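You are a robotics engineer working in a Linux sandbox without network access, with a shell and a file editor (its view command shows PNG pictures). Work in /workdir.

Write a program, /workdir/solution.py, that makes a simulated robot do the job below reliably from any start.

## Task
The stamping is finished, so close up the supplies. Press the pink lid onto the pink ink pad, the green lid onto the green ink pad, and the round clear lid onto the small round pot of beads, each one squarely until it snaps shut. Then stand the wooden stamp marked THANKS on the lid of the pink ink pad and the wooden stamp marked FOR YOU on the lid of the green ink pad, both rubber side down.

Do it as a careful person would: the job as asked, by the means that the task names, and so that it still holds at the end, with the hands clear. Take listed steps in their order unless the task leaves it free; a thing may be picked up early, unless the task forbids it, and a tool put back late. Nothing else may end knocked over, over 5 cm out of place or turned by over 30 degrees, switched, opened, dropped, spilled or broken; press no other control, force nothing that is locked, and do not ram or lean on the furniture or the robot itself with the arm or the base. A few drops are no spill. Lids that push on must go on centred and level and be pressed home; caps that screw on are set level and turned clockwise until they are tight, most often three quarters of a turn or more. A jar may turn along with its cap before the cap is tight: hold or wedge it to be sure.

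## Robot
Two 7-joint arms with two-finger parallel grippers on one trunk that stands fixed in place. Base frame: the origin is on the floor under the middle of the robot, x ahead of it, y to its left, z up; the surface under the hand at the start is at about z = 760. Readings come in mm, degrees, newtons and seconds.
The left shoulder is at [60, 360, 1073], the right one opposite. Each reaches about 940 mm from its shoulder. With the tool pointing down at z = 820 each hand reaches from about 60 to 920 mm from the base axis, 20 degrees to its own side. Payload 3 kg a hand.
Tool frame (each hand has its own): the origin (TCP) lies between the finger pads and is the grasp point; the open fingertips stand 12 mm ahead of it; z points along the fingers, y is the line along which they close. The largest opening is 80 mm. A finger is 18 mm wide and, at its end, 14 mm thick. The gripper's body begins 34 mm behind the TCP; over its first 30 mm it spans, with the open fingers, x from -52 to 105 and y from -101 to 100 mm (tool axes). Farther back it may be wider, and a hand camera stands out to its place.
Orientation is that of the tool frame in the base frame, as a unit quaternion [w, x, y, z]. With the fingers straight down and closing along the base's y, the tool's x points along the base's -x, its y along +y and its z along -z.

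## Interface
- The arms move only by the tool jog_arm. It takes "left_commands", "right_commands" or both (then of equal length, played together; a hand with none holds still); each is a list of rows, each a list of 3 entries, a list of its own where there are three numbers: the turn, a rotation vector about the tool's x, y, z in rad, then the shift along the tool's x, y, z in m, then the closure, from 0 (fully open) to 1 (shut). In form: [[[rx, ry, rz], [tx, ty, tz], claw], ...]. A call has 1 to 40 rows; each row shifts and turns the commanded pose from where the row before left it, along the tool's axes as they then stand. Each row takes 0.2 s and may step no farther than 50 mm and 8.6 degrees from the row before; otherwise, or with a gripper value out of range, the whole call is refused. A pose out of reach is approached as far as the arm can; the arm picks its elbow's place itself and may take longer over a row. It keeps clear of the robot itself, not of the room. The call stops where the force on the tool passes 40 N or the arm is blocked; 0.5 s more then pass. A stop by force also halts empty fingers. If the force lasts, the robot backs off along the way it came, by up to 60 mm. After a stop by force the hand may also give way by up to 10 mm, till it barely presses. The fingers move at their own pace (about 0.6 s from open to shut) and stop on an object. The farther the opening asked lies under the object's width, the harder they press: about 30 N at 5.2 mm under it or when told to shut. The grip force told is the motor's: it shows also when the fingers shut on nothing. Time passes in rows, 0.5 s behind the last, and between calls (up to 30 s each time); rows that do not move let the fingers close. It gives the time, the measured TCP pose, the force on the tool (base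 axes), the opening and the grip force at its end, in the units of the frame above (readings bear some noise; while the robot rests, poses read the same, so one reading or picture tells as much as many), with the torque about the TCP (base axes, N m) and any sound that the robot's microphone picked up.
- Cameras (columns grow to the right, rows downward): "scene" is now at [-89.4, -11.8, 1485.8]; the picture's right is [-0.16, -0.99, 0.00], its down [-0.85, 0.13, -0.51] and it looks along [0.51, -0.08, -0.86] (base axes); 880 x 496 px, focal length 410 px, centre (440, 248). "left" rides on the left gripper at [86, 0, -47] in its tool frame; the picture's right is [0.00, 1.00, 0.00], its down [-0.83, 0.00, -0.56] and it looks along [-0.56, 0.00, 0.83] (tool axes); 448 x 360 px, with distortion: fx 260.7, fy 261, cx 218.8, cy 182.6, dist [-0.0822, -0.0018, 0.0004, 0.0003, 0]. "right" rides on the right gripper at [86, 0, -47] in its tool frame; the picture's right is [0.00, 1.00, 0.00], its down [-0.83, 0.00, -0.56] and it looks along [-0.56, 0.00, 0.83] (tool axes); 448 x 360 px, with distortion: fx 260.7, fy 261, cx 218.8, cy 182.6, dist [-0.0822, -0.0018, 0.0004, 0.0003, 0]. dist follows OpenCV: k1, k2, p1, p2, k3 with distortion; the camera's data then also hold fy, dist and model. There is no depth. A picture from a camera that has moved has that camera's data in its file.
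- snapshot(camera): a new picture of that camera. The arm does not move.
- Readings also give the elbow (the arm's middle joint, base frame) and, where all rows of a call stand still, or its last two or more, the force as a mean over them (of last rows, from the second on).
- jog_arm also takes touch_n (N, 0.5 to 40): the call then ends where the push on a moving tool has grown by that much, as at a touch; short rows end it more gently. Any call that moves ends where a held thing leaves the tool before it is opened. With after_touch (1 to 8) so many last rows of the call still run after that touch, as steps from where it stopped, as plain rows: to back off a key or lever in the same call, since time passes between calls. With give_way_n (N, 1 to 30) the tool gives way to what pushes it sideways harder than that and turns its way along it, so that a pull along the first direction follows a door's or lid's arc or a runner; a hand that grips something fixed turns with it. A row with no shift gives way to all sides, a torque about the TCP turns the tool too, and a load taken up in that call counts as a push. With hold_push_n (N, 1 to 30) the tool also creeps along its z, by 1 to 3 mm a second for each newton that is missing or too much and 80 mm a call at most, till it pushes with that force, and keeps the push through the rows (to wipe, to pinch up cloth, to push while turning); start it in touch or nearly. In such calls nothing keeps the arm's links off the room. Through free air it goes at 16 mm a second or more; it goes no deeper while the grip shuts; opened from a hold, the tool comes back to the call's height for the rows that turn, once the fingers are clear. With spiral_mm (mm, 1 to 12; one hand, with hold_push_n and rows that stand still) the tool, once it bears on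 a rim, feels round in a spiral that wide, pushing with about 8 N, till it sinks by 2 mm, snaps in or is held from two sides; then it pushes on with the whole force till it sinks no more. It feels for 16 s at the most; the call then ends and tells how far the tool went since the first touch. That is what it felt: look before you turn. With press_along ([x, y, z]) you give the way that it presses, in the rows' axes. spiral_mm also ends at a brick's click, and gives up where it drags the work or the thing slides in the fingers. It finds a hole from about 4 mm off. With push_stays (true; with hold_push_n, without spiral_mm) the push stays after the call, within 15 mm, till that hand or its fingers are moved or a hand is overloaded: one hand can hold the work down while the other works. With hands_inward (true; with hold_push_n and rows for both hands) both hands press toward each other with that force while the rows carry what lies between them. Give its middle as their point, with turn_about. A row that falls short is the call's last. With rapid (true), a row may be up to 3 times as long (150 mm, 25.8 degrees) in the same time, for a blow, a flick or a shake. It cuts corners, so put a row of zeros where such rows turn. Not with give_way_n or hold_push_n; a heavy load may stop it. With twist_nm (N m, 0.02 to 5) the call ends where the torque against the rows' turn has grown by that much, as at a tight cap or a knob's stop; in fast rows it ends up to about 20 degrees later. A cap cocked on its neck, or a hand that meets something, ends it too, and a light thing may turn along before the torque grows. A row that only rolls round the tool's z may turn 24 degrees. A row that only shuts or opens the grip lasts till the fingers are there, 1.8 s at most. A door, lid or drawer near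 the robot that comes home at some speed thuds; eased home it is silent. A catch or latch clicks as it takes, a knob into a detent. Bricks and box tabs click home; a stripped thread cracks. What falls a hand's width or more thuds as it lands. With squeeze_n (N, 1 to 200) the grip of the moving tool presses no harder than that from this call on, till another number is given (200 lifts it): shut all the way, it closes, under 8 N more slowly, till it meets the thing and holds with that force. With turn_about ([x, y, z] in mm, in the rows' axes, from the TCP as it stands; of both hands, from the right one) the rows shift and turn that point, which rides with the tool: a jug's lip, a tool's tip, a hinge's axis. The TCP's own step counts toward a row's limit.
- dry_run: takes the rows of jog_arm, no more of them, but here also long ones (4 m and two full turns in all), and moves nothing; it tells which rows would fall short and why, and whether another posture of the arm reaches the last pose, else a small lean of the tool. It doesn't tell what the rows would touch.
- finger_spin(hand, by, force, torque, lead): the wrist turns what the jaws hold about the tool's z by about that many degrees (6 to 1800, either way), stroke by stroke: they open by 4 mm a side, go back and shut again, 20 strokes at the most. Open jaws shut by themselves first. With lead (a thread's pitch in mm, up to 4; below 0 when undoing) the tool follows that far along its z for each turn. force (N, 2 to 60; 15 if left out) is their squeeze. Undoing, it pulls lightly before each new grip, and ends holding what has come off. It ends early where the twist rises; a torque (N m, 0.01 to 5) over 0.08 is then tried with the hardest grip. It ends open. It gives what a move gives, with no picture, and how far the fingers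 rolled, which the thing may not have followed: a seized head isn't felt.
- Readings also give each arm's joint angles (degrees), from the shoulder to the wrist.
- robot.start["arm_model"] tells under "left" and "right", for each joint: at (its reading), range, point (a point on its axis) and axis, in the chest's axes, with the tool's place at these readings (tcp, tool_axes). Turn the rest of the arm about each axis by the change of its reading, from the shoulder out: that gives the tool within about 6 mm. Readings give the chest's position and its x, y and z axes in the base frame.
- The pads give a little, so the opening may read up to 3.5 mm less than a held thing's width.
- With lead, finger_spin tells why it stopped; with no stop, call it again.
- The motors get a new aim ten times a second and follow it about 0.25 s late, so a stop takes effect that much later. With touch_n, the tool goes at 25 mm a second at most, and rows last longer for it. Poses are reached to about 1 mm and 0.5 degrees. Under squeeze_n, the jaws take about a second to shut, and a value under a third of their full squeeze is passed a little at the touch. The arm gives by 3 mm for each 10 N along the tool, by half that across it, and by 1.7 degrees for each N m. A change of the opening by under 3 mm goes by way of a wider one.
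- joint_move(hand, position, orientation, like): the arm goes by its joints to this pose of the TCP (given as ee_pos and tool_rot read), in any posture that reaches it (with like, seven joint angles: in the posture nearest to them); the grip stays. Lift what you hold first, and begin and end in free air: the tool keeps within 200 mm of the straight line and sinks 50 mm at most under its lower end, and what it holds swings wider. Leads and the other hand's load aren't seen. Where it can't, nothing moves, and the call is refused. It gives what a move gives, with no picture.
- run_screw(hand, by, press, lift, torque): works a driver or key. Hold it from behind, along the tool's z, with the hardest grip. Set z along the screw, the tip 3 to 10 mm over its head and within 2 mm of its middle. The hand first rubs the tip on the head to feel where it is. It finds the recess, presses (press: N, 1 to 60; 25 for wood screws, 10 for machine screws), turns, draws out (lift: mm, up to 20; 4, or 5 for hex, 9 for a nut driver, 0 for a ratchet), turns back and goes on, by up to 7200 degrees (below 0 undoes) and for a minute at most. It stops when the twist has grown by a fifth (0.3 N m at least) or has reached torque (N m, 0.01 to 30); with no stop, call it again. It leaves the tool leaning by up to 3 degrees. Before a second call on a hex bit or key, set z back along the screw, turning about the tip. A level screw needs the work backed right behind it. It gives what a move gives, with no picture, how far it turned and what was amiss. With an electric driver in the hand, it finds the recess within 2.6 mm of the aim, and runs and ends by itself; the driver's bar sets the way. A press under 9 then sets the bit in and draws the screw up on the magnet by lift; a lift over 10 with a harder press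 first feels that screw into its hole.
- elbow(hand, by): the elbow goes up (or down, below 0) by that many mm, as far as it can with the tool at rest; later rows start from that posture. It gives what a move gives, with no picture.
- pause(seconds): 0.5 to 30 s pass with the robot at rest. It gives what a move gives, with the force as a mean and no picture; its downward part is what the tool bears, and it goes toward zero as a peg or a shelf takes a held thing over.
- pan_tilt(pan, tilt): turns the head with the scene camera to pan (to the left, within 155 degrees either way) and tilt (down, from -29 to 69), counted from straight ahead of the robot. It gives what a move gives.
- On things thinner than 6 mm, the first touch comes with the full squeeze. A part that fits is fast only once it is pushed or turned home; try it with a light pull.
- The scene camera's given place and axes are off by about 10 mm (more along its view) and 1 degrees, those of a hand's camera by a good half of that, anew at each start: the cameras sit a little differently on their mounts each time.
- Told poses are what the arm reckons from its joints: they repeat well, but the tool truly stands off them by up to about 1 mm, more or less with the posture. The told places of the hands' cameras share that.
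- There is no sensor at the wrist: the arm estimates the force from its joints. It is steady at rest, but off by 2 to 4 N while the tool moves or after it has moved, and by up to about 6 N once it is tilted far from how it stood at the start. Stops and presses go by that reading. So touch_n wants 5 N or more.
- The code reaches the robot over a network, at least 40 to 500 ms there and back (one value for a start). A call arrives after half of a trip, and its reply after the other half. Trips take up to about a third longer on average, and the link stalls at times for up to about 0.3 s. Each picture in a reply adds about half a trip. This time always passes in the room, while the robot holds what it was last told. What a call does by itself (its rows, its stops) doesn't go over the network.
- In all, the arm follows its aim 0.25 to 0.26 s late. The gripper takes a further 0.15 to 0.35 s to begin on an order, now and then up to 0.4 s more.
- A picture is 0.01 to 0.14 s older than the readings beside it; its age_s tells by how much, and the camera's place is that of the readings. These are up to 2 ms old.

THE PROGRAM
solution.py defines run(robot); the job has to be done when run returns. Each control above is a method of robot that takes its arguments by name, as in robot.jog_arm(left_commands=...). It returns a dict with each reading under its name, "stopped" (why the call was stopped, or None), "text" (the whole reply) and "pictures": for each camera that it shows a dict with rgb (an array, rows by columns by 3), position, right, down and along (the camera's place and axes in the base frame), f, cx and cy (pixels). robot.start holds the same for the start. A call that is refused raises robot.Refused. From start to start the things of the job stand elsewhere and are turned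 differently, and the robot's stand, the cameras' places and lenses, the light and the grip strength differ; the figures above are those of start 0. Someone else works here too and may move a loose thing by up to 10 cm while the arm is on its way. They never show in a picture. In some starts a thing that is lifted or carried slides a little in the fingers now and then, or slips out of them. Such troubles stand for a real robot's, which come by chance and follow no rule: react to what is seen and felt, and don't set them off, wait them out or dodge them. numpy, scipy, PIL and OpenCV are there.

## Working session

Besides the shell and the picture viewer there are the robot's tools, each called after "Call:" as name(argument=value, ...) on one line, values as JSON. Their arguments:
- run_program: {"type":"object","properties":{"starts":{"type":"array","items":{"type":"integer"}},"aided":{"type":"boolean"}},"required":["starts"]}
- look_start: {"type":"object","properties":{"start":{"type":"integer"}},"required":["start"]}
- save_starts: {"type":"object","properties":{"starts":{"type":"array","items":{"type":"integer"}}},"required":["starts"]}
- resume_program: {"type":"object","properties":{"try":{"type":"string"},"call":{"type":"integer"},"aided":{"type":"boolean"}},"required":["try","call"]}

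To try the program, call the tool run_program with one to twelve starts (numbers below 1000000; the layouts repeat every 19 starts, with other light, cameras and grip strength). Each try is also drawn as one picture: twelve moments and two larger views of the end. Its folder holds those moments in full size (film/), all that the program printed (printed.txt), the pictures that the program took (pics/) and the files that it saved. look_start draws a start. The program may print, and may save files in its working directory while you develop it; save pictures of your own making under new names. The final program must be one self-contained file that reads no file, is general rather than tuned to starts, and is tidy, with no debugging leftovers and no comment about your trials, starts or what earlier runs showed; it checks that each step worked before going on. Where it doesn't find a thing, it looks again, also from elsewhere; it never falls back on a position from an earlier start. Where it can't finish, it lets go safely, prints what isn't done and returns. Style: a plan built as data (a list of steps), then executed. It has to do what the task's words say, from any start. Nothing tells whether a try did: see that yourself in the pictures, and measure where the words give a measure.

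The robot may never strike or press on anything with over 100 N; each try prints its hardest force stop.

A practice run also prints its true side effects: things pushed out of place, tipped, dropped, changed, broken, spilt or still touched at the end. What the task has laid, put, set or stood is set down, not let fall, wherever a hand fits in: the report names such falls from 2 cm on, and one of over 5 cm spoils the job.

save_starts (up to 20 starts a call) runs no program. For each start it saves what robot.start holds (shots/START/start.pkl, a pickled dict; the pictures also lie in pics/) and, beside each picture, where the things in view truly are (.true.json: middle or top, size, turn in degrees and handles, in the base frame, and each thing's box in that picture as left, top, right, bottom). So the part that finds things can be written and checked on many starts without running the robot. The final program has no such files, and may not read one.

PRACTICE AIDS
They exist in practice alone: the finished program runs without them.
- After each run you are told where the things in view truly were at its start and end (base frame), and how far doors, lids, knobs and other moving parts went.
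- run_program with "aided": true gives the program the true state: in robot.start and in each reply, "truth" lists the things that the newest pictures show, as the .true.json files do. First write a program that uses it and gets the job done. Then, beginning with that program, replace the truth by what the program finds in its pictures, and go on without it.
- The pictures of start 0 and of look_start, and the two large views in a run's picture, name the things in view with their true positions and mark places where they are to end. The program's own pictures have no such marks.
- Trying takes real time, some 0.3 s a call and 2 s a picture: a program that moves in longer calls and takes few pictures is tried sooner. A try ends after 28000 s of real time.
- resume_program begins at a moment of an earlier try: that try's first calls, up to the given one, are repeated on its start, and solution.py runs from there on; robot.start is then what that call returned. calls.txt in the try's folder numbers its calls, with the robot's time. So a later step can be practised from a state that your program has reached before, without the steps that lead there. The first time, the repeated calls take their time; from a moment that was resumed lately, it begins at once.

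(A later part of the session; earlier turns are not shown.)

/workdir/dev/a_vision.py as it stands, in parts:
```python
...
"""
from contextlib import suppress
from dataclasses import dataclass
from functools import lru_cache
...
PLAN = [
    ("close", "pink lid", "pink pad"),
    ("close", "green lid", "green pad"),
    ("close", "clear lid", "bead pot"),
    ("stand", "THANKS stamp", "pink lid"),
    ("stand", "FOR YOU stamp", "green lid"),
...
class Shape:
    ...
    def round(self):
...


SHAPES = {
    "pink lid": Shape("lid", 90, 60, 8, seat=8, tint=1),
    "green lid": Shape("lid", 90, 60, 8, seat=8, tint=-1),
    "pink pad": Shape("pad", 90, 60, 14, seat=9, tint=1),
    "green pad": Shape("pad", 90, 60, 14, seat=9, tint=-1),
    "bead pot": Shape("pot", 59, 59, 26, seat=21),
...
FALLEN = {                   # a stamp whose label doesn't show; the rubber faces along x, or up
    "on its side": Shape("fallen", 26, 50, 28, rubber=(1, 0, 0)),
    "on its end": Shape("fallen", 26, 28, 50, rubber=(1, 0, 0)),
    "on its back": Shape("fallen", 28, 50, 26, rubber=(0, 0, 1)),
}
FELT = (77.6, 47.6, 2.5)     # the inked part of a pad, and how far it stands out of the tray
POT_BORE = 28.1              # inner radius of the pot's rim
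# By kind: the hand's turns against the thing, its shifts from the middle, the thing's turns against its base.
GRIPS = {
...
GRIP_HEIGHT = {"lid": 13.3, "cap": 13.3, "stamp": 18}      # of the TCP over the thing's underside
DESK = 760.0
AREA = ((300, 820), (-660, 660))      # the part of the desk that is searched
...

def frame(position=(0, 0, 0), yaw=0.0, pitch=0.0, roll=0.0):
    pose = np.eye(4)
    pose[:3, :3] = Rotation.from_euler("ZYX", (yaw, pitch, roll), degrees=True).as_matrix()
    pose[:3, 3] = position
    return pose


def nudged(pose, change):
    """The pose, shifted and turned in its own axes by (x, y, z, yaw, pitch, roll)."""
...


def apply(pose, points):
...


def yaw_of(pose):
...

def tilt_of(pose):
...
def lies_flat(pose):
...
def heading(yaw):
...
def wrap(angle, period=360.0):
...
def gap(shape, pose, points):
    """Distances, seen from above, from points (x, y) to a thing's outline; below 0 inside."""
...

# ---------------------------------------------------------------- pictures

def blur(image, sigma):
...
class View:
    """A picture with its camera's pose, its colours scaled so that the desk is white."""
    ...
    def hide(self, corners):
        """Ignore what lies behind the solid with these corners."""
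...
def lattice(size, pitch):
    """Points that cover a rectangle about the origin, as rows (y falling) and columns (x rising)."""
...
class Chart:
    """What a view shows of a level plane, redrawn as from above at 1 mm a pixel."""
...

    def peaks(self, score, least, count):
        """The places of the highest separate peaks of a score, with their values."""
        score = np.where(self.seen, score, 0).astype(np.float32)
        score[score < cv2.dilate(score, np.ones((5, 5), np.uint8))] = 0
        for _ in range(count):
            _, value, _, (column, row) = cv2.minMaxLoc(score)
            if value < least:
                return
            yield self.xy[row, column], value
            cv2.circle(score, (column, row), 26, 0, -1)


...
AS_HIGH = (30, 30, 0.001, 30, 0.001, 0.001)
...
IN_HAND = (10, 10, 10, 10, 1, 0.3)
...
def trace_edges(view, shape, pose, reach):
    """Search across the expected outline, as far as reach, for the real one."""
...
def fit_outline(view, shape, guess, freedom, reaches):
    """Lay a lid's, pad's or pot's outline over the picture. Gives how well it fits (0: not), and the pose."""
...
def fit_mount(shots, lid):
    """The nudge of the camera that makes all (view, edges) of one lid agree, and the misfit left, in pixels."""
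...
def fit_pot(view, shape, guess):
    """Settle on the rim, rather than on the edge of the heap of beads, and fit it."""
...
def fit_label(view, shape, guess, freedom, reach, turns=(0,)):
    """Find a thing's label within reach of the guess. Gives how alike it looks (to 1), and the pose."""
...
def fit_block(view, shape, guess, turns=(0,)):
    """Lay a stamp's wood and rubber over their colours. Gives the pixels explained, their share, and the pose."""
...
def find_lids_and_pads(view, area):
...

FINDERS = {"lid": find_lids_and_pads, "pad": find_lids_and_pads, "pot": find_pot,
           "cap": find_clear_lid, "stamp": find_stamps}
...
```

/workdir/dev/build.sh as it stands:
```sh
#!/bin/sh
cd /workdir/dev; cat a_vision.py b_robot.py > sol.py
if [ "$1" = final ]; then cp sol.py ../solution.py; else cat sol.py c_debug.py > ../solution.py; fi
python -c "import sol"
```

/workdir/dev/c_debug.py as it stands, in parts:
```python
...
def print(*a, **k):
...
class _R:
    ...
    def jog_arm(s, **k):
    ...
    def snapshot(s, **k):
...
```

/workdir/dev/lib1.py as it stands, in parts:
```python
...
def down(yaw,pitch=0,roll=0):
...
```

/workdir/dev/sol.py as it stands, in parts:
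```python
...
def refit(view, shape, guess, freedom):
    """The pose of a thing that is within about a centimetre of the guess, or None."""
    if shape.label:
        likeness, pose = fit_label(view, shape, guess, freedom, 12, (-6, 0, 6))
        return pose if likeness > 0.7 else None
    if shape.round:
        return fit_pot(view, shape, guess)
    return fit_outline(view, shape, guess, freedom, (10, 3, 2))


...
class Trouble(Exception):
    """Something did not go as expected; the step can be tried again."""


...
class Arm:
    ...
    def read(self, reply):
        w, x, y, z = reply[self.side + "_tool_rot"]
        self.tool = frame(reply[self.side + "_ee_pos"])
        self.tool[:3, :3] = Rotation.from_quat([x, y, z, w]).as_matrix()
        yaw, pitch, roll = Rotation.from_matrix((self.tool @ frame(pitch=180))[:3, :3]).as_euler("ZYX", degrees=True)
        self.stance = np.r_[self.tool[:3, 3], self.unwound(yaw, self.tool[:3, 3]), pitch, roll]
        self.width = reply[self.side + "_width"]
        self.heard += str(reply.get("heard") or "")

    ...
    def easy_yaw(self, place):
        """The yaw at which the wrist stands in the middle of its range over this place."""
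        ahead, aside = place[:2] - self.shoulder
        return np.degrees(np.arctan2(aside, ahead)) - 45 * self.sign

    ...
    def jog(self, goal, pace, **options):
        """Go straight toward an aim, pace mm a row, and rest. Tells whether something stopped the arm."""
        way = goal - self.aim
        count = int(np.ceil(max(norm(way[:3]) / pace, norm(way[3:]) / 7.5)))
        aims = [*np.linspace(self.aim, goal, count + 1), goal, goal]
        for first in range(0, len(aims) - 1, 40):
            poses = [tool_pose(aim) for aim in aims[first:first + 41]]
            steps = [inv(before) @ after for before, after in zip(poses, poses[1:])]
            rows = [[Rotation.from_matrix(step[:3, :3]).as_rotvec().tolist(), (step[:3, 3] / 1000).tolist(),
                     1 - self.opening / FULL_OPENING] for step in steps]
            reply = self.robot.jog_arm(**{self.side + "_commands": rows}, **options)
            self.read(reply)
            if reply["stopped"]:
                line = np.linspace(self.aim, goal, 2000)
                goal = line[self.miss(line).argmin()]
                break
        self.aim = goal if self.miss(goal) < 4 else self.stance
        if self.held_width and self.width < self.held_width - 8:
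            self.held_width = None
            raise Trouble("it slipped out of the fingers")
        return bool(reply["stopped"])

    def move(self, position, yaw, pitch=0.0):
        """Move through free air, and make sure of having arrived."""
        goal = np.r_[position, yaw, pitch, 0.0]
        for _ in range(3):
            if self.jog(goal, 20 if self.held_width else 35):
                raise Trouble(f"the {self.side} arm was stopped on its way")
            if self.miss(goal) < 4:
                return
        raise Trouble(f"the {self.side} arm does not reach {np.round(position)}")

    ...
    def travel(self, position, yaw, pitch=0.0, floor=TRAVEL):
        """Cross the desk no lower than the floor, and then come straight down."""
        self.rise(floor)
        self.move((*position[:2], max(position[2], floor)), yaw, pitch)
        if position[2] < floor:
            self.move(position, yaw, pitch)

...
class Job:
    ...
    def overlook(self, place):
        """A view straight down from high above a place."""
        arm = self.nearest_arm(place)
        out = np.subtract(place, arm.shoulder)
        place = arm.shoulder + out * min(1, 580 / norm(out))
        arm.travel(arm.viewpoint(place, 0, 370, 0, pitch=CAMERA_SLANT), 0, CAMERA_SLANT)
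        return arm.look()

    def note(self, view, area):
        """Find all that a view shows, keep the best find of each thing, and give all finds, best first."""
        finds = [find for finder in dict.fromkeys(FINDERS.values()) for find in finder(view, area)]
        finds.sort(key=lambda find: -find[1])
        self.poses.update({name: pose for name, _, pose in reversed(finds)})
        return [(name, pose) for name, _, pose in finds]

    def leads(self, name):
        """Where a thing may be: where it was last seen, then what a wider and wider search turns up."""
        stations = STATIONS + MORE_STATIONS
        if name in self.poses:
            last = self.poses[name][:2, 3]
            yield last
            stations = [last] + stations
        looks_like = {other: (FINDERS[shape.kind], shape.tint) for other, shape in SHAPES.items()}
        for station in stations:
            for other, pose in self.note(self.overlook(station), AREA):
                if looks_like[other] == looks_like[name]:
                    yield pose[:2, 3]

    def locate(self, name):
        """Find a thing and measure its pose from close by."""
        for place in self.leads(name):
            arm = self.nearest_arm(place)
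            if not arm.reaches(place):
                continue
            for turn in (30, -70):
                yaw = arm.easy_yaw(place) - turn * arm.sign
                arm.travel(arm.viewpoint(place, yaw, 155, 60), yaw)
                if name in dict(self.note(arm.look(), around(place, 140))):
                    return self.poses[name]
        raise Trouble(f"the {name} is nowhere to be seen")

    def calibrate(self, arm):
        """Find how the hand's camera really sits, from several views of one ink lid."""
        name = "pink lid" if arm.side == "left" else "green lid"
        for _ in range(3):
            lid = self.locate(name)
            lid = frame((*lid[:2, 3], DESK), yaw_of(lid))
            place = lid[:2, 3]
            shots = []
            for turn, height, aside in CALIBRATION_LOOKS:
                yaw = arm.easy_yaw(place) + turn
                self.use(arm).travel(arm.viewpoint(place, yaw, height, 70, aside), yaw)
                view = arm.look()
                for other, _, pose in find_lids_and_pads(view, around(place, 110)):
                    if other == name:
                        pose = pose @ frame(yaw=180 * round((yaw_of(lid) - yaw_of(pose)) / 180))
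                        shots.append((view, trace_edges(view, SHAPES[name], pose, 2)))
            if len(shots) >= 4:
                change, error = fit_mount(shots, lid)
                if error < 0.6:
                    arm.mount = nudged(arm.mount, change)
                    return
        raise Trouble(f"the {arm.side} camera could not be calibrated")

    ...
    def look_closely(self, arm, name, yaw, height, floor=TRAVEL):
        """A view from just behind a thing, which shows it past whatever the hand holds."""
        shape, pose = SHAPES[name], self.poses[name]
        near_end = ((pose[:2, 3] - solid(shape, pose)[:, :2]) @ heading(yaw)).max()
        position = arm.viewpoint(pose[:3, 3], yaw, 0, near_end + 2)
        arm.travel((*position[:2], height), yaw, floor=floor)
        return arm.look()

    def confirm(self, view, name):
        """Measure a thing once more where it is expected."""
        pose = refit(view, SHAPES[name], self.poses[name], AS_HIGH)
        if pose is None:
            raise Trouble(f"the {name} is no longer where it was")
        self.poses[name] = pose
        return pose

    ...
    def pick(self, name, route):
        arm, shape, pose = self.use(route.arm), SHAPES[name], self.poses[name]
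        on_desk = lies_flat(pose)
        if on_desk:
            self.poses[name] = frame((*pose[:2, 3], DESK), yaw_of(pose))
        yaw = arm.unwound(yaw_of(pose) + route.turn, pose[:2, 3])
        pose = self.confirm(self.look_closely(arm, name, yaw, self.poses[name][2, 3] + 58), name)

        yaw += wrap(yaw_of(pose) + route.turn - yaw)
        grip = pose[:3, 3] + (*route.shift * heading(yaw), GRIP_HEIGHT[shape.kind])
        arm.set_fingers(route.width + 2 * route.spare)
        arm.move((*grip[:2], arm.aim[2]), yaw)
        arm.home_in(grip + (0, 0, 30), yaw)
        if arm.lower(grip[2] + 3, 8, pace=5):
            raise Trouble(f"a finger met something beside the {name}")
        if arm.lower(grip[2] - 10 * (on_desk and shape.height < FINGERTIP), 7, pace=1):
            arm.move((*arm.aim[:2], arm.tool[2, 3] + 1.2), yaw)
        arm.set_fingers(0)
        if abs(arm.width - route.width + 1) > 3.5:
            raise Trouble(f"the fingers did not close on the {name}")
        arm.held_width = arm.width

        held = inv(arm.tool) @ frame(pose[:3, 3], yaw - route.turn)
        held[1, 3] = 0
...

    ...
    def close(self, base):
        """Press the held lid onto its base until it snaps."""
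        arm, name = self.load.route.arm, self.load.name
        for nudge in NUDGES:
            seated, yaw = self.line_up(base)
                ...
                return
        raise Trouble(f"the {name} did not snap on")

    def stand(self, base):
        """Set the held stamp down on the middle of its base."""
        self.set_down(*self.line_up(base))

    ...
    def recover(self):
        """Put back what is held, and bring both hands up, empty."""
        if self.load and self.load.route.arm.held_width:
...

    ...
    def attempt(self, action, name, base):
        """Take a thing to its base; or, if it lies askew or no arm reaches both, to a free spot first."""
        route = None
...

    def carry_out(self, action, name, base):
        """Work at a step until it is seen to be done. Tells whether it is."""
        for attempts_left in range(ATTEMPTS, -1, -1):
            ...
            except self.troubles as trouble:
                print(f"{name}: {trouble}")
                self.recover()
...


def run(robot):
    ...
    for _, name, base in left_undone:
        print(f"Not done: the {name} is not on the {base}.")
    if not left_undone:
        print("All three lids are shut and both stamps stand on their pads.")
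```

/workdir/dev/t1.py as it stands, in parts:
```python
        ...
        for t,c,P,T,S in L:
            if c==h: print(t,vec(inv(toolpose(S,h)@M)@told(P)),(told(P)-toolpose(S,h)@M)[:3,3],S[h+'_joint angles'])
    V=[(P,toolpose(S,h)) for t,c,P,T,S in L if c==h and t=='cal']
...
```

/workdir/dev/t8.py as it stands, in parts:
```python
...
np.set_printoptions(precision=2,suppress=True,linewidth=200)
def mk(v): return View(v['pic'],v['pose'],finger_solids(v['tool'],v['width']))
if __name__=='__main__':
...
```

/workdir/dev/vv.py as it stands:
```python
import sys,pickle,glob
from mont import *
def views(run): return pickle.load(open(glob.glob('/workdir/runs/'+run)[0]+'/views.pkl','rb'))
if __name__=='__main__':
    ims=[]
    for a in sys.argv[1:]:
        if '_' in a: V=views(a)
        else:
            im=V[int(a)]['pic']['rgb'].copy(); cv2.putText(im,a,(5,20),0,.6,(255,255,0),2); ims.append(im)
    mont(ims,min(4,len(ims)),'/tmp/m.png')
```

```bash
cd /workdir/dev; cat > b_robot.py <<'E'


def solid(shape, pose, spare=2):
    """The corners of a solid that encloses a thing."""
    if shape.round:
        base = heading(np.arange(0, 360, 15)) * (shape.width / 2 + spare)
    else:
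        base = np.array(list(product((-1, 1), repeat=2))) * (shape.length / 2 + spare, shape.width / 2 + spare)
    return apply(pose, [(*point, z) for point in base for z in (-spare, shape.height)])


def refit(view, shape, guess, freedom):
    """The pose of a thing that is within about a centimetre of the guess, or None."""
    if shape.label:
        likeness, pose = fit_label(view, shape, guess, freedom, 12, (-6, 0, 6))
        found = likeness > 0.7
    elif shape.kind == "fallen":
        _, share, pose = fit_block(view, shape, guess)
        found = share > 0.3
    elif shape.round:
        found, pose = fit_pot(view, shape, guess)
    else:
        found, pose = fit_outline(view, shape, guess, freedom, (10, 3, 2))
    return pose if found else None


# ---------------------------------------------------------------- the arms
# A hand's frame is the tool's, turned over: z runs from the TCP up to the wrist, and the camera
# faces toward x. An aim is the (x, y, z, yaw, pitch, roll) of that frame.

class Trouble(Exception):
    """Something did not go as expected; the step can be tried again."""


class Hopeless(Trouble):
    """Trying again would not help."""


FULL_OPENING = 80.0
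FINGERTIP = 12.2             # how far the fingers reach below the TCP
PALM = lattice((168, 216), 12).reshape(-1, 3) + (-27, 0, 34)        # the underside of the gripper's body
REACH = (265, 770)           # of a hand that points down, as seen from above its shoulder
WRIST_PLAY = 145             # how far it can turn either way from the wrist's middle
CAMERA_SLANT = 34.0          # the pitch that makes a hand's camera look straight down
TRAVEL = DESK + 90           # an empty hand moves about at this height or above
TURNED_OVER = frame(pitch=180)


def hand_pose(aim):
    return frame(aim[:3], *aim[3:])


def shifted(aim, x=0.0, y=0.0, z=0.0):
    """The aim, shifted along the hand's own axes."""
    return np.r_[apply(hand_pose(aim), (x, y, z)), aim[3:]]


def at_height(aim, height):
    return np.r_[aim[:2], height, aim[3:]]


class Arm:
    def __init__(self, robot, side):
        self.robot = robot
        self.side = side
        self.sign = 1 if side == "left" else -1
        self.shoulder = np.array([60, 360 * self.sign])
        self.opening = FULL_OPENING
        self.held_width = None
        self.heard = ""
        self.read(robot.start)
        self.aim = np.r_[self.stance[:3], np.round(self.stance[3:])]
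        picture = robot.start["pictures"][side]
        camera = frame(picture["position"])
        axes = np.transpose([picture["right"], picture["down"], picture["along"]])
        camera[:3, :3] = Rotation.from_matrix(axes).as_matrix()
        self.mount = inv(self.hand) @ camera

    def read(self, reply):
        tool = frame(reply[self.side + "_ee_pos"])
        tool[:3, :3] = Rotation.from_quat(np.roll(reply[self.side + "_tool_rot"], -1)).as_matrix()
        self.hand = tool @ TURNED_OVER
        self.stance = self.aim_for(self.hand)
        self.width = reply[self.side + "_width"]
        self.elbow_astray = abs(reply[self.side + "_joint angles"][2]) > 40
        self.heard += str(reply.get("heard") or "")

    def distance(self, place):
        return norm(np.asarray(place)[..., :2] - self.shoulder, axis=-1)

    def reaches(self, place, margin=0):
        return (REACH[0] + margin < self.distance(place)) & (self.distance(place) < REACH[1] - margin)

    def bearing(self, place):
        ahead, aside = place[:2] - self.shoulder
        return np.degrees(np.arctan2(aside, ahead))

    def easy_yaw(self, place):
        """The yaw at which the wrist stands in the middle of its range over this place."""
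        return self.bearing(place) - 45 * self.sign

    def aim_for(self, pose):
        """The aim for a pose of the hand, with that yaw, give or take a full turn, which the wrist can take."""
        yaw, pitch, roll = Rotation.from_matrix(pose[:3, :3]).as_euler("ZYX", degrees=True)
        easy = self.easy_yaw(pose[:3, 3])
        return np.r_[pose[:3, 3], easy + wrap(yaw - easy), pitch, roll]

    def strain(self, aim):
        """How awkward an aim is for this arm; infinite where it can't work there."""
        points = apply(hand_pose(aim), [(0, 0, 0), (25, 0, 0), (0, 0, 250)])
        twist = abs(aim[3] - self.easy_yaw(aim)) + norm(aim[4:]) / 2
        if twist > WRIST_PLAY or not self.reaches(points).all():
            return np.inf
        return 0.01 * twist + 0.003 * self.distance(points).max()

    def miss(self, aim):
        """How far the hand is from an aim, with 3 mm counted for each degree."""
        return norm((aim - self.stance) * (1, 1, 1, 3, 3, 3), axis=-1)

    def jog(self, goal, pace, **options):
        """Go straight toward an aim, pace mm a row, and rest. Tells whether something stopped the arm."""
        way = goal - self.aim
        count = int(np.ceil(max(norm(way[:3]) / pace, norm(way[3:]) / 7.5)))
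        aims = [*np.linspace(self.aim, goal, count + 1), goal, goal]
        for first in range(0, len(aims) - 1, 40):
            tools = [hand_pose(aim) @ TURNED_OVER for aim in aims[first:first + 41]]
            steps = [inv(before) @ after for before, after in zip(tools, tools[1:])]
            rows = [[Rotation.from_matrix(step[:3, :3]).as_rotvec().tolist(), (step[:3, 3] / 1000).tolist(),
                     1 - self.opening / FULL_OPENING] for step in steps]
            reply = self.robot.jog_arm(**{self.side + "_commands": rows}, **options)
            self.read(reply)
            if reply["stopped"]:
                line = np.linspace(self.aim, goal, 2000)
                goal = line[self.miss(line).argmin()]
                break
        self.aim = goal if self.miss(goal) < 4 else self.stance
        if self.held_width and self.width < self.held_width - 8:
            self.held_width = None
            raise Trouble("it slipped out of the fingers")
        return bool(reply["stopped"])

    def move(self, goal):
        """Move through free air, and make sure of having arrived."""
        for _ in range(3):
            if self.jog(goal, 20 if self.held_width else 35):
                raise Trouble(f"the {self.side} arm was stopped on its way")
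            if self.miss(goal) < 4:
                return
        raise Trouble(f"the {self.side} arm does not reach {np.round(goal[:3])}")

    def rise(self, height):
        if self.aim[2] < height:
            self.move(at_height(self.aim, height))

    def travel(self, goal, floor=TRAVEL):
        """Cross the desk no lower than the floor, and then come straight down."""
        self.rise(floor)
        self.move(at_height(goal, max(goal[2], floor)))
        if goal[2] < floor:
            self.move(goal)

    def home_in(self, goal):
        """Come down on an aim in stages, taking out the error that the joints leave."""
        correction = np.zeros(6)
        for above in (10, 5):
            self.move(shifted(goal, z=above) + correction)
            correction[:2] += (shifted(goal, z=above) - self.stance)[:2]
        self.move(goal + correction)
        return correction

    def feel(self, goal, force, pace=1.5):
        """Go slowly toward an aim. Tells whether the hand met that force before it got there."""
        return self.jog(goal, pace, touch_n=force)

    def set_fingers(self, opening):
        self.held_width = None
        self.opening = float(min(opening, FULL_OPENING))
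        row = [[0, 0, 0], [0, 0, 0], 1 - self.opening / FULL_OPENING]
        self.read(self.robot.jog_arm(**{self.side + "_commands": [row] * 2}))

    def viewpoint(self, place, yaw, height, ahead, aside=0.0, pitch=0.0):
        """The aim at which the camera has the place that far ahead and aside, from that height over the desk."""
        eye = apply(frame((*place[:2], DESK), yaw), (-ahead, -aside, height))
        return np.r_[eye - apply(frame(yaw=yaw, pitch=pitch), self.mount[:3, 3]), yaw, pitch, 0]

    def look(self):
        picture = self.robot.snapshot(camera=self.side)["pictures"][self.side]
        return View(picture, self.hand @ self.mount, finger_solids(self.hand, self.width))

    def park(self):
        """Go to the side, and bring the elbow back up if it has wandered."""
        rest = np.array([420, 640 * self.sign, DESK + 240, 0, 0, 0])
        if self.miss(rest) > 10:
            self.travel(rest)
        if self.elbow_astray:
            bearing = float(self.bearing(rest))
            with suppress(self.robot.Refused):
                self.read(self.robot.joint_move(hand=self.side, position=rest[:3].tolist(), orientation=[0, 0, 1, 0],
                                                like=[-bearing, 0, 0, 135, 0, 45, -bearing]))
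                self.aim = self.stance


# ---------------------------------------------------------------- the job

STATIONS = [(590, 140), (590, 430), (590, -140), (590, -430)]       # for looks from high above
MORE_STATIONS = [(640, -300), (480, -280), (500, 0), (480, 280), (640, 300)]
CALIBRATION_LOOKS = [(-105, 140, 0), (-50, 220, 85), (0, 130, 0), (50, 220, -85), (105, 140, 0)]  # turn, height, aside
GRIPS = {                    # the hand's turns against a thing, and its shifts from the middle
    "lid": ((0, 180), (0, -8, 8, -16, 16, -24, 24)),
    "cap": ((-130, -110, -90, -70, -50), (0,)),       # clear of its tab
    "stamp": ((0, 180, 90, 270), (0, -6, 6)),
    "fallen": ((0, 180, 90, 270), (0,)),
    "righting": ((0,), (-3,)),
}
RIGHTING = (-10, 50)         # the hand's pitch as it takes a fallen stamp, and as it lets it rock onto its rubber
NUDGES = [(0, 0), (0.9, 0), (-0.9, 0), (0, 0.9), (0, -0.9), (1.8, 0), (-1.8, 0)]    # for a lid that doesn't go on
ATTEMPTS = 14


def around(place, radius):
    return np.c_[place[:2] - radius, place[:2] + radius]


def levelled(pose, height=DESK):
    return frame((*pose[:2, 3], height), yaw_of(pose))


@dataclass
class Grip:
    arm: Arm
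    pose: np.ndarray         # of the hand, in the thing's frame
    width: float
    spare: float             # left between each open finger and the thing
    merit: float
    key: tuple               # tells it from the other grips


@dataclass
class Load:
    name: str
    arm: Arm
    origin: np.ndarray       # the arm's aim when it gripped
    held: np.ndarray         # the thing's pose in the hand's frame
    seen: np.ndarray = None  # the same as the hand's camera showed it then


class Job:
    def __init__(self, robot):
        self.arms = [Arm(robot, side) for side in ("left", "right")]
        self.troubles = (Trouble, robot.Refused)
        self.poses = {}
        self.shapes = dict(SHAPES)       # of the things as they lie now
        self.snapped = set()
        self.failures = Counter()        # by grip
        self.grip = None
        self.load = None

    def use(self, arm):
        """Get an arm ready, and the other one out of its way."""
        for other in self.arms:
            if other is not arm:
                other.park()
        if arm.elbow_astray:
            arm.park()
        return arm

    def nearest_arm(self, place):
        return self.use(min(self.arms, key=lambda arm: arm.distance(place)))

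    # ---- looking

    def overlook(self, place):
        """A view straight down from high above a place."""
        arm = self.nearest_arm(place)
        out = np.subtract(place, arm.shoulder)
        place = arm.shoulder + out * min(1, 580 / norm(out))
        arm.travel(arm.viewpoint(place, 0, 370, 0, pitch=CAMERA_SLANT))
        return arm.look()

    def note(self, view, area):
        """Keep the best find of each thing that a view shows. Gives all distinct finds, best first."""
        finds = []
        for name, merit, pose in sorted((find for finder in FINDERS for find in finder(view, area)),
                                        key=itemgetter(1), reverse=True):
            if not any(name == other and norm((pose - at)[:2, 3]) < 25 for other, _, at in finds):
                finds.append((name, merit, pose))
        for name, _, pose in reversed(finds):
            if name in SHAPES:
                self.poses[name], self.shapes[name] = pose, SHAPES[name]
        return finds

    def leads(self, name):
        """Where a thing may be: where it was last seen, then what a wider and wider search turns up."""
        stations = STATIONS + MORE_STATIONS
        if name in self.poses:
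            last = self.poses[name][:2, 3]
            yield last
            stations = [last] + stations
        alike = next(group for group in LOOK_ALIKES if name in group)
        for station in stations:
            finds = self.note(self.overlook(station), AREA)
            for other, _, pose in sorted(finds, key=lambda find: find[0] != name):
                if other in alike:
                    yield pose[:2, 3]

    def locate(self, name):
        """Find a thing and measure its pose from close by. A fallen stamp passes for the one that is missed."""
        for place in self.leads(name):
            arm = self.nearest_arm(place)
            if not arm.reaches(place):
                continue
            fallen = []
            for turn in (30, -70):
                arm.travel(arm.viewpoint(place, arm.easy_yaw(place) - turn * arm.sign, 155, 60))
                finds = self.note(arm.look(), around(place, 140))
                if any(other == name for other, _, _ in finds):
                    return self.poses[name]
                fallen += [find for find in finds if find[0] in FALLEN and find[1] > 0.5]
            if fallen and SHAPES[name].kind == "stamp":
                posture, _, self.poses[name] = max(fallen, key=itemgetter(1))
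                self.shapes[name] = FALLEN[posture]
                return self.poses[name]
        raise Hopeless(f"the {name} is nowhere to be seen")

    def calibrate(self, arm):
        """Find how the hand's camera really sits, from several views of one ink lid."""
        name = "pink lid" if arm.side == "left" else "green lid"
        for _ in range(3):
            lid = levelled(self.locate(name))
            place = lid[:2, 3]
            shots = []
            for turn, height, aside in CALIBRATION_LOOKS:
                self.use(arm).travel(arm.viewpoint(place, arm.easy_yaw(place) + turn, height, 70, aside))
                view = arm.look()
                finds = [(match, pose) for other, match, pose in find_lids_and_pads(view, around(place, 110))
                         if other == name and norm(pose[:2, 3] - place) < 40]
                if finds:
                    pose = max(finds, key=itemgetter(0))[1]
                    pose = pose @ frame(yaw=180 * round((yaw_of(lid) - yaw_of(pose)) / 180))
                    shots.append((view, trace_edges(view, SHAPES[name], pose, 2)))
            if len(shots) >= 4:
                change, error = fit_mount(shots, lid)
                if error < 0.6:
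                    arm.mount = nudged(arm.mount, change)
                    return
        raise Trouble(f"the {arm.side} camera could not be calibrated")

    def prepare(self):
        for arm in self.arms:
            self.calibrate(arm)
        for station in reversed(STATIONS):
            self.note(self.overlook(station), AREA)

    def look_closely(self, arm, name, yaw, height, floor=TRAVEL):
        """A view from just behind a thing, which shows it past whatever the hand holds."""
        shape, pose = self.shapes[name], self.poses[name]
        near_end = ((pose[:2, 3] - solid(shape, pose)[:, :2]) @ heading(yaw)).max()
        arm.travel(at_height(arm.viewpoint(pose[:3, 3], yaw, 0, near_end + 2), height), floor)
        return arm.look()

    def confirm(self, view, name):
        """Measure a thing once more where it is expected."""
        pose = refit(view, self.shapes[name], self.poses[name], AS_HIGH)
        if pose is None:
            raise Trouble(f"the {name} is no longer where it was")
        self.poses[name] = pose
        return pose

    # ---- planning

    def top(self, name):
        return solid(self.shapes[name], self.poses[name], 0)[:, 2].max()

    def room(self, points, ignored):
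        """How far points are, sideways, from the things that stand as high as they are."""
        gaps = [gap(self.shapes[name], pose, points[points[:, 2] < self.top(name) + 2, :2])
                for name, pose in self.poses.items() if name not in ignored]
        return np.concatenate([[30.0], *gaps]).min()

    def clear_height(self, start, end):
        """The height of the TCP at which the fingers, and their load, clear all that lies along the way."""
        way = np.linspace(start[:2], end[:2], 30)
        others, depth = set(self.poses), FINGERTIP
        if self.load:
            others.remove(self.load.name)
            depth = self.load_depth(self.load.arm.aim)
        tops = [self.top(name) for name in others if gap(self.shapes[name], self.poses[name], way).min() < 110]
        return max(tops + [DESK + 26]) + 15 + depth

    def load_depth(self, aim):
        """How far the load hangs below the TCP when the hand is turned like this."""
        return aim[2] - solid(self.shapes[self.load.name], hand_pose(aim) @ self.load.held, 0)[:, 2].min()

    def grips(self, name, righting):
        """The ways in which a hand can take a thing as it lies."""
        shape, pose = self.shapes[name], self.poses[name]
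        turns, shifts = GRIPS["righting" if righting else shape.kind]
        height = max(shape.height - (2 if righting else 8), FINGERTIP + 1.1)
        leans = (1,) if lies_flat(pose) else (1, 0.5, 0)       # the share of the thing's tilt that the hand takes on
        for arm, turn, shift, lean in product(self.arms, turns, shifts, leans):
            aim = arm.aim_for(pose @ frame(yaw=turn) @ frame((shift, 0, height)))
            aim[4:] = lean * aim[4:] + (righting * RIGHTING[0], 0)
            hand = hand_pose(aim)
            palm = apply(hand, PALM)
            if arm.strain(aim) == np.inf or palm[:, 2].min() < DESK + 8 or self.room(palm, [name]) < 3:
                continue
            width = shape.width if turn % 180 == 0 else shape.length
            room = self.room(finger_points(hand, width), [name])
            key = (name, arm.side, turn, shift, lean)
            merit = (min(room, 10) - 0.15 * abs(shift) - 0.15 * width - (1 - lean) * tilt_of(pose)
                     - arm.strain(aim) - 4 * self.failures[key])
            yield Grip(arm, inv(pose) @ hand, width, np.clip(room / 2, 2, 7) if lies_flat(pose) else 4, merit, key)

    def choose_route(self, name, goals, base=None, righting=False):
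        """The best (grip, last aim) for taking a thing to one of the goals, each a (pose, merit); or None."""
        routes = []
        for grip, (goal, merit) in product(self.grips(name, righting), goals):
            end = grip.arm.aim_for(goal @ grip.pose)
            end[4:] = righting * RIGHTING[1], 0
            if grip.arm.strain(end) < np.inf:
                swing = abs(end[3] - grip.arm.aim_for(self.poses[name] @ grip.pose)[3])
                room = self.room(finger_points(hand_pose(end), grip.width), [name, base])
                routes.append((grip.merit + merit + min(room, 7) - grip.arm.strain(end) - 0.01 * swing, grip, end))
        return max(routes, key=itemgetter(0))[1:] if routes else None

    def free_spots(self, name, righting):
        """Poses on the bare desk with room for a thing and the hand, each with its merit."""
        charts = [Chart(self.overlook(station), 0, AREA) for station in STATIONS]
        bare = cv2.medianBlur(np.any([chart.bare() for chart in charts], axis=0).astype(np.uint8), 7)
        room = cv2.distanceTransform(bare, cv2.DIST_L2, 5)
        for other, pose in self.poses.items():
            room = np.minimum(room, gap(self.shapes[other], pose, charts[0].xy))
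        rows, columns = np.indices(room.shape)[:, ::10, ::10].reshape(2, -1)
        places = charts[0].xy[rows, columns]
        merits = (10 * np.all([arm.reaches(places, 40) for arm in self.arms], axis=0)
                  - 0.01 * norm(places - self.poses[name][:2, 3], axis=1))
        shape = self.shapes[name]
        size, ahead = ((135, 210), 35) if righting else ((shape.length + 15, shape.width + 30), 0)
        spots = []
        for yaw in range(0, 360, 30):
            footprint = apply(frame(yaw=yaw), lattice(size, 15).reshape(-1, 3) + (ahead, 0, 0))
            spare = np.min([map_coordinates(room, [rows - y, columns + x], order=0) for x, y, _ in footprint], axis=0)
            for arm in self.arms:
                wrists = places + righting * 200 * heading(yaw)
                fits = (spare > 8) & arm.reaches(places, 40) & arm.reaches(wrists)
                if fits.any():
                    score = np.where(fits, merits + 0.2 * np.minimum(spare, 30), -np.inf)
                    spots.append((frame((*places[score.argmax()], DESK), yaw), score.max()))
        return spots

    # ---- handling

    def pick(self, name, grip):
        self.grip = grip
        arm, shape, pose = self.use(grip.arm), self.shapes[name], self.poses[name]
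        aim = arm.aim_for(pose @ grip.pose)
        height = max(pose[2, 3] + 58, self.clear_height(aim, aim))
        pose = self.confirm(self.look_closely(arm, name, aim[3], height), name)

        aim = arm.aim_for(pose @ grip.pose)
        arm.set_fingers(grip.width + 2 * grip.spare)
        arm.move(shifted(aim, z=max(height - aim[2], 40)))
        aim += arm.home_in(shifted(aim, z=30))
        down_to_desk = lies_flat(pose) and shape.height < FINGERTIP
        touched = arm.feel(shifted(aim, z=8), 8, pace=5) or arm.feel(shifted(aim, z=-10 * down_to_desk), 7, pace=1)
        depth, wanted = (shape.height + FINGERTIP - at[2, 3] for at in (inv(pose) @ arm.hand, grip.pose))
        if depth < 0.3 * wanted:
            raise Trouble(f"a finger met something beside the {name}")
        if touched and lies_flat(pose):
            arm.move(at_height(arm.aim, arm.stance[2] + 1.2))
        arm.set_fingers(0)
        if abs(arm.width - grip.width + 1) > 3.5:
            raise Trouble(f"the fingers did not close on the {name}")
        arm.held_width = arm.width

        held = inv(arm.hand) @ pose
        held[1, 3] = 0
        self.load = Load(name, arm, arm.aim, held)

    def see_load(self, view):
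        """The pose of the load in the hand's frame as a view shows it, or None."""
        hand = self.load.arm.hand
        pose = refit(view, self.shapes[self.load.name], hand @ self.load.held, IN_HAND)
        return None if pose is None else inv(hand) @ pose

    def line_up(self, base, yaw):
        """Bring the load near its base and look at both. Gives the aim that seats it."""
        load, arm, shape = self.load, self.load.arm, self.shapes[self.load.name]
        floor = self.clear_height(arm.aim, self.poses[base][:3, 3])
        view = self.look_closely(arm, base, yaw, max(floor, DESK + 58), floor)
        held = load.held.copy()
        seen = None if load.seen is None else self.see_load(view)
        view.hide(solid(shape, arm.hand @ (held if seen is None else seen)))
        if seen is not None:
            if not shape.round:
                held = seen.copy()
            slide = (seen - load.seen)[[0, 2], 3]
            held[[0, 2], 3] = load.held[[0, 2], 3] + slide * (norm(slide) > 0.8)
        target = self.confirm(view, base)
        if not shape.round:
            yaw += wrap(yaw_of(target) - yaw_of(arm.hand @ held), 90)
        seat = target[:3, 3] + (0, 0, SHAPES[base].seat)
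        return np.r_[seat - apply(frame(yaw=yaw), held[:3, 3]), yaw, 0, 0]

    def close(self, base, yaw):
        """Press the held lid onto its base until it snaps."""
        arm, name = self.load.arm, self.load.name
        self.load.seen = self.see_load(arm.look())
        for nudge in NUDGES:
            seated = shifted(self.line_up(base, yaw), *nudge)
            arm.move(at_height(seated, arm.aim[2]))
            seated += arm.home_in(shifted(seated, z=10))
            arm.heard = ""
            arm.feel(shifted(seated, z=-14), 22)
            if "snap" not in arm.heard and arm.stance[2] < seated[2] + 3:
                arm.feel(shifted(seated, z=-14), 30)
            if "snap" in arm.heard:
                self.snapped.add(name)
                self.release()
                return
        raise Trouble(f"the {name} did not snap on")

    def stand(self, base, yaw):
        """Set the held stamp down on the middle of its base."""
        self.set_down(self.line_up(base, yaw))

    def set_down(self, aim):
        arm = self.load.arm
        floor = self.clear_height(arm.aim, aim)
        arm.travel(at_height(aim, floor), floor)
        if not arm.feel(at_height(aim, aim[2] + 8), 7, pace=5):
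            arm.feel(at_height(aim, aim[2] - 12), 6)
        self.release()

    def release(self):
        arm = self.load.arm
        self.poses[self.load.name] = arm.hand @ self.load.held
        self.load = None
        arm.set_fingers(arm.width + 10)
        arm.rise(TRAVEL)

    def recover(self):
        """Put back what is held, and bring both hands up, empty."""
        slipped = self.load and not self.load.arm.held_width
        if self.grip and not slipped:
            self.failures[self.grip.key] += 1
        if self.load and not slipped:
            with suppress(*self.troubles):
                self.set_down(self.load.origin)
        if self.load:
            with suppress(*self.troubles):
                if self.load.arm.held_width:
                    self.load.arm.feel(at_height(self.load.arm.aim, DESK), 7, pace=3)
            with suppress(*self.troubles):
                self.release()
        for arm in self.arms:
            with suppress(*self.troubles):
                if arm.opening == 0:
                    arm.set_fingers(arm.width + 10)
                arm.rise(TRAVEL)

    # ---- the steps

    def is_done(self, action, name, base):
        pose = self.locate(name)
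        if action == "close":
            return name in self.snapped and abs(pose[2, 3] - DESK - SHAPES[base].seat) < 5 and tilt_of(pose) < 4
        under = self.locate(base)
        return (self.shapes[name].kind == "stamp" and abs(pose[2, 3] - under[2, 3] - SHAPES[base].seat) < 7
                and gap(SHAPES[base], under, solid(SHAPES[name], pose)[:, :2]).max() < 2)

    def route_to_base(self, name, base):
        level = DESK + sum(SHAPES[below].seat for _, above, below in PLAN if above == base)
        self.poses[base] = levelled(self.locate(base), level)
        self.poses[name] = levelled(self.poses[name])
        turns = range(0, 360, 30 if SHAPES[name].round else 180)
        goals = [(self.poses[base] @ frame((0, 0, SHAPES[base].seat), turn), 0) for turn in turns]
        return self.choose_route(name, goals, base)

    def rearrange(self, name):
        """Lay a thing on a free spot, where both arms reach it if that can be; a fallen stamp rubber down."""
        righting = self.shapes[name].kind == "fallen" and any(grip.merit > -10 for grip in self.grips(name, True))
        route = self.choose_route(name, self.free_spots(name, righting), righting=righting)
        if route is None:
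            raise Trouble(f"there is no way to move the {name}")
        grip, end = route
        self.pick(name, grip)
        self.set_down(at_height(end, DESK + self.load_depth(end)))

    def attempt(self, action, name, base):
        """Take a thing to its base; or, if it lies askew or no arm reaches both, to a free spot first."""
        ready = lies_flat(self.poses[name]) and self.shapes[name].kind != "fallen"
        route = self.route_to_base(name, base) if ready else None
        if route is None:
            self.rearrange(name)
            return
        grip, end = route
        self.pick(name, grip)
        getattr(self, action)(base, end[3])

    def carry_out(self, action, name, base):
        """Work at a step until it is seen to be done. Tells whether it is."""
        if action == "stand" and base not in self.snapped:
            return False
        for attempts_left in range(ATTEMPTS, -1, -1):
            self.grip = None
            try:
                if self.is_done(action, name, base):
                    return True
                if attempts_left:
                    self.attempt(action, name, base)
            except self.troubles as trouble:
                print(f"{name}: {trouble}")
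                self.recover()
                if isinstance(trouble, Hopeless):
                    break
        return False


def run(robot):
    job = Job(robot)
    left_undone = PLAN
    try:
        job.prepare()
        for step in PLAN:
            job.carry_out(*step)
        left_undone = [step for step in PLAN if not job.carry_out(*step)]
    except job.troubles as trouble:
        print(trouble)
        job.recover()
    for arm in job.arms:
        with suppress(*job.troubles):
            arm.park()
    for _, name, base in left_undone:
        print(f"Not done: the {name} is not on the {base}.")
    if not left_undone:
        print("All three lids are shut and both stamps stand on their pads.")
E
python - <<'E'
s=open('/workdir/dev/a_vision.py').read()
def rep(a,b):
    global s
    assert s.count(a)==1,(s.count(a),a)
    s=s.replace(a,b)
rep("from contextlib import suppress\n","from collections import Counter\nfrom contextlib import suppress\n")
i=s.index("# By kind: the hand's turns"); j=s.index("DESK = 760.0")
s=s[:i]+s[j:]
rep('''FELT = (77.6''','''LOOK_ALIKES = [("pink lid", "pink pad"), ("green lid", "green pad"), ("clear lid", "bead pot"),
               ("THANKS stamp", "FOR YOU stamp", *FALLEN)]
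FELT = (77.6''')
i=s.index('FINDERS = {"lid"')
s=s[:i]+'''FINDERS = (find_lids_and_pads, find_pot, find_clear_lid, find_stamps)


def finger_solids(hand, opening):
    """The corners of two solids that enclose the fingers."""
    corners = [(x, opening / 2 + out, z) for x in (-12, 12)
               for out, z in ((-2, -14), (17, -14), (-2, 14), (42, 14), (42, 30), (10, 30))]
    return [apply(hand, np.multiply(corners, (1, side, 1))) for side in (-1, 1)]


def finger_points(hand, opening):
    """Points on the tips and the backs of the fingers."""
    profile = ((0, -12), (7, -12), (14, -12), (21, 7), (28, 14), (35, 21), (42, 28))
    return apply(hand, [(x, side * (opening / 2 + out), z) for x in (-9, 0, 9) for side in (-1, 1) for out, z in profile])
'''
rep('''    def peaks(self, score, least, count):''','''    def bare(self):
        """Where there is nothing but the plain white desk."""
        shade = np.log(blur(self.grey, 1) + 0.05)
        return (self.seen & (self.grey > 0.5) & (np.abs(shade - blur(shade, 5)) < 0.04)
                & (np.abs(self.yellow) < 0.1) & (np.abs(self.magenta) < 0.1))

    def peaks(self, score, least, count):''')
open('/workdir/dev/a_vision.py','w').write(s)
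E
./build.sh; cat reg.out; ls -la reg7.pkl; python -c "
import pickle
s=pickle.load(open('/workdir/shots/0/start.pkl','rb')); import pprint; print(s['arm_model']['left']); print(s['left_joint angles'],s['left_ee_pos'],s['right_joint angles'],s['right_ee_pos'])"
```

```text
{'at': [15.53, 23.63, 4.12, 98.23, -1.93, 58.21, 20.29], 'range': [[-164.0, 164.0], [-99.0, 99.0], [-164.0, 164.0], [6.0, 174.0], [-164.0, 164.0], [-33.0, 179.0], [-209.0, 119.0]], 'point': [[60.0, 360.0, 0.0], [60.0, 360.0, 0.0], [182.0, 326.1, 289.5], [253.1, 300.2, 256.5], [600.8, 174.3, 124.3], [600.8, 174.3, 124.3], [683.4, 143.8, 17.4]], 'axis': [[0.0, 0.0, -1.0], [0.2678, 0.9635, 0.0], [-0.3861, 0.1073, -0.9162], [0.3305, 0.9434, -0.0288], [-0.7971, 0.2953, 0.5267], [0.3474, 0.9377, -0.0001], [0.0, 0.0001, 1.0]], 'slides': [False, False, False, False, False, False, False], 'tcp': [683.4, 143.7, -82.6], 'tool_axes': [[-1.0, 0.0006, 0.0], [0.0006, 1.0, -0.0001], [0.0, -0.0001, -1.0]]}
[15.5, 23.6, 4.1, 98.2, -1.9, 58.2, 20.3] [683.4, 143.5, 990.5] [2.4, -0.9, 0.8, 134.1, 0.0, 46.8, 3.2] [560.9, -331.9, 980.7]ls: cannot access 'reg7.pkl': No such file or directory
```

```bash
cd /workdir/dev; sed -i 's/rest = np.array(\[420, 640 \* self.sign/rest = np.array([520, 660 * self.sign/; s/like=\[-bearing, 0, 0, 135, 0, 45, -bearing\]/like=[-bearing, 8, 0, 120, 0, 52, -bearing]/' b_robot.py
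cat > c_debug.py <<'E'


# ---------------------------------------------------------------- DEBUG
import pickle, time, builtins
_LOG = open('log.txt', 'w')
def print(*a, **k):
    builtins.print(*a, **k, file=_LOG, flush=True)
    if isinstance(a[0], str) and len(a) == 1 and a[0][:1].isalpha(): builtins.print(*a)
_run = run
_V = []
_TN = {'lid':'ink pad lid','pad':'ink pad','pot':'bead pot','cap':'bead pot lid','stamp':'rubber stamp'}
_S = {'clock': 0, 'truth': None}
np.set_printoptions(precision=1, suppress=True, linewidth=200)
def _p(p):
    return 'None' if p is None else '%s y%.1f t%.1f' % (p[:3, 3], yaw_of(p), tilt_of(p))
def _true(name, p):
    T = [o for o in _S['truth'] or [] if o['name'] == _TN[SHAPES[name].kind]]
    if not T or p is None: return ''
    o = min(T, key=lambda o: norm(p[:2, 3] - o['centre'][:2]))
    return 'TRUE %s %s t%s' % (o['centre'], o.get('yaw'), o.get('tilt'))
def _wrap(cls, fn, after):
    f = getattr(cls, fn)
    def g(self, *a, **k):
        r = f(self, *a, **k)
        after(self, r, *a, **k)
        return r
    setattr(cls, fn, g)
class _R:
    def __init__(s, r): s.r = r; s.start = r.start; s.Refused = r.Refused; s.n = 0
    def jog_arm(s, **k):
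        r = s.r.jog_arm(**k); s.n += 1; _S['clock'] = r['clock']; _S['n'] = s.n
        h = 'left' if 'left_commands' in k else 'right'
        _S['j'] = r[h + '_joint angles']
        if r['stopped'] or r.get('heard') or 'touch_n' in k:
            print('   #%d' % s.n, h[0], r[h + '_ee_pos'], 'F', r[h + '_force'], 'w', r[h + '_width'], k.get('touch_n'), (r['stopped'] or '').split(': ', 1)[-1][:60].replace('the force on the tool changed by as much as was asked; the c', 'touch'), r.get('heard') or '')
        if 'short' in r['text'] or 'clear of' in r['text']: print('   TEXT #%d' % s.n, _S['j'], [l[:200] for l in r['text'].split('\n') if 'short' in l or 'clear of' in l])
        return r
    def joint_move(s, **k):
        r = s.r.joint_move(**k); s.n += 1
        print('   JOINT_MOVE #%d' % s.n, k['hand'], _S['j'], '->', r[k['hand'] + '_joint angles'], r['stopped'])
        return r
    def snapshot(s, **k):
        r = s.r.snapshot(**k); s.n += 1; _S['truth'] = r.get('truth'); _S['pic'] = r['pictures'][k['camera']]; _S['n'] = s.n
        if r.get('heard'): print('   HEARD IN SNAPSHOT', r['heard'])
        return r
_wrap(Arm, 'look', lambda s, v: _V.append(dict(n=_S['n'], pic=_S['pic'], pose=v.pose, tool=s.hand @ TURNED_OVER, width=s.width, side=s.side, truth=_S['truth'])))
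_wrap(Arm, 'home_in', lambda s, r, g: print('   home', g, 'err', (s.stance - g), 'j', np.round(_S['j'])))
_wrap(Job, 'note', lambda s, r, v, a: print(' v%d #%d' % (len(_V) - 1, _S['n']), 'H%.0f' % (v.pose[2, 3] - DESK), '; '.join('%s %.2f %.0f %.0f %.1f t%.0f' % (n[:3] + n[-3:], m, *p[:2, 3], p[2, 3] - DESK, tilt_of(p)) for n, m, p in r)))
_wrap(Job, 'confirm', lambda s, r, v, n: print(' v%d confirm' % (len(_V) - 1), n, _p(r), _true(n, r)))
_wrap(Job, 'free_spots', lambda s, r, n, ri: print(' v%d spots' % (len(_V) - 1), ri, len(r)))
_wrap(Job, 'choose_route', lambda s, r, n, *a, **k: print('ROUTE', n, k, r and (r[0].key[1:], r[0].width, round(float(r[0].spare), 1), round(float(r[0].merit), 1)), r and r[1], 't=%.0f' % _S['clock']))
_wrap(Job, 'pick', lambda s, r, n, g: print(' picked', g.arm.stance, g.arm.width, 'held', s.load.held[:3, 3]))
_wrap(Job, 'see_load', lambda s, r, v: print(' v%d inhand' % (len(_V) - 1), _p(r)))
_wrap(Job, 'carry_out', lambda s, r, *a: print('STEP', a[1], r, 't=%.0f' % _S['clock']))
_fm = fit_mount
def fit_mount(*a):
    r = _fm(*a); print('CAL', len(a[0]), r[0], 'err %.2f' % r[1]); return r
def run(robot):
    t0 = time.time()
    _S['rng'] = np.random.default_rng(int(abs(np.sum(robot.start['pictures']['scene']['position'])) * 1000))
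    try: _run(_R(robot))
    finally:
        pickle.dump(_V, open('views.pkl', 'wb'))
        print(' real time %.0f cpu %.0f' % (time.time() - t0, time.process_time()))
E
cat > d_drop.py <<'E'

# ---- test only: let each thing fall once near its base
_line_up = Job.line_up
_dropped = set()
def _dropping(self, base, yaw):
    name, arm, rng = self.load.name, self.load.arm, _S['rng']
    if name in _dropped: return _line_up(self, base, yaw)
    _dropped.add(name)
    floor = self.clear_height(arm.aim, self.poses[base][:3, 3])
    stamp = 'stamp' in name
    for _ in range(50):
        off = heading(rng.uniform(0, 360)) * (rng.uniform(25, 60) if stamp else rng.uniform(8, 55))
        if (self.poses[base][:2, 3] + 1.5 * off)[0] > 470 and arm.reaches(self.poses[base][:2, 3] + off): break
    goal = np.r_[self.poses[base][:2, 3] + off, floor + 8 * stamp, yaw + rng.uniform(-15, 15), 0, rng.choice([-25, 25]) * stamp]
    arm.travel(goal, floor)
    print(' TESTDROP', name, off)
    arm.set_fingers(80)
    raise Trouble('test drop')
Job.line_up = _dropping
E
cat > build.sh <<'E'
#!/bin/sh
cd /workdir/dev; cat a_vision.py b_robot.py > sol.py
if [ "$1" = final ]; then cp sol.py ../solution.py; elif [ "$1" = drop ]; then cat sol.py c_debug.py d_drop.py > ../solution.py; else cat sol.py c_debug.py > ../solution.py; fi
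python -c "import sol"
E
sed -i "s/finger_solids(v\['tool'\],v\['width'\])/finger_solids(v['tool']@TURNED_OVER,v['width'])/; s/dict.fromkeys(FINDERS.values())/FINDERS/" t8.py
./build.sh drop; cat reg.out; ls -la reg7.pkl; ps aux | grep reg.py | head -3
```

```text
-rw-r--r-- 1 agent agent 1509142 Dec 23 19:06 reg7.pkl
agent     3174  0.0  0.0   4320  2648 ?        S    19:11   0:00 grep reg.py
```

```bash
cd /workdir/dev; cat > regev.py <<'E'
from sol import *
import pickle,sys,collections
np.set_printoptions(precision=1,suppress=True,linewidth=200)
R=pickle.load(open(sys.argv[1],'rb'))
TN={'lid':'ink pad lid','pad':'ink pad','pot':'bead pot','cap':'bead pot lid','stamp':'rubber stamp','fallen':'rubber stamp'}
A={**SHAPES,**FALLEN}; E=collections.defaultdict(list)
print(len(R),np.percentile([r['t'] for r in R],[10,50,90,100]))
for r in R:
    best={}
    for n,m,p in sorted(r['finds'],key=lambda f:f[1]): best[n]=(m,p)
    near=r['H']<200
    for n,(m,p) in best.items():
        sh=A[n]; c=apply(p,(0,0,sh.height/2))
        T=[o for o in r['truth'] if o['name']==TN[sh.kind]]
        o=min(T,key=lambda o:norm(c[:2]-o['centre'][:2])); e=c-o['centre']
        t=tilt_of(p)-o['tilt'] if sh.kind!='fallen' else o['tilt']-90
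        if norm(e[:2])>(7 if near else 20) or near and (abs(e[2])>4 or abs(t)>3.5) or sh.kind=='fallen' and abs(t)>20: print('BAD',r['id'],'near' if near else 'far',n,'%.2f'%m,e,'tilt %.0f/%d'%(tilt_of(p),o['tilt']),'off %.0f'%norm(c[:2]-r['at'][:2]))
        E[sh.kind,near].append([norm(e[:2]),e[2],t,m*100])
for k in sorted(E):
    a=np.array(E[k]); print(k,len(a),'xy',np.percentile(a[:,0],[50,95,100]),'z',np.percentile(a[:,1],[0,5,50,95,100]),'t',np.percentile(a[:,2],[0,50,95,100]),'m',np.percentile(a[:,3],[0,5,50]))
E
python regev.py reg7.pkl
```

```text
447 [0.5 1.9 4.1 6.1]
BAD 007_start2 22 near green lid 0.95 [ 2.3 -6.6  4.4] tilt 0/0 off 9
BAD 007_start3 13 far clear lid 0.31 [ -39.7 -429.1   17.9] tilt 0/0 off 310
BAD 007_start3 252 far clear lid 0.28 [-164.7 -541.8  -14.5] tilt 0/0 off 225
BAD 007_start3 327 far clear lid 0.28 [-119.5 -641.7  -24. ] tilt 0/0 off 198Traceback (most recent call last):
  File "/workdir/dev/regev.py", line 15, in <module>
    o=min(T,key=lambda o:norm(c[:2]-o['centre'][:2])); e=c-o['centre']
ValueError: min() iterable argument is empty
```

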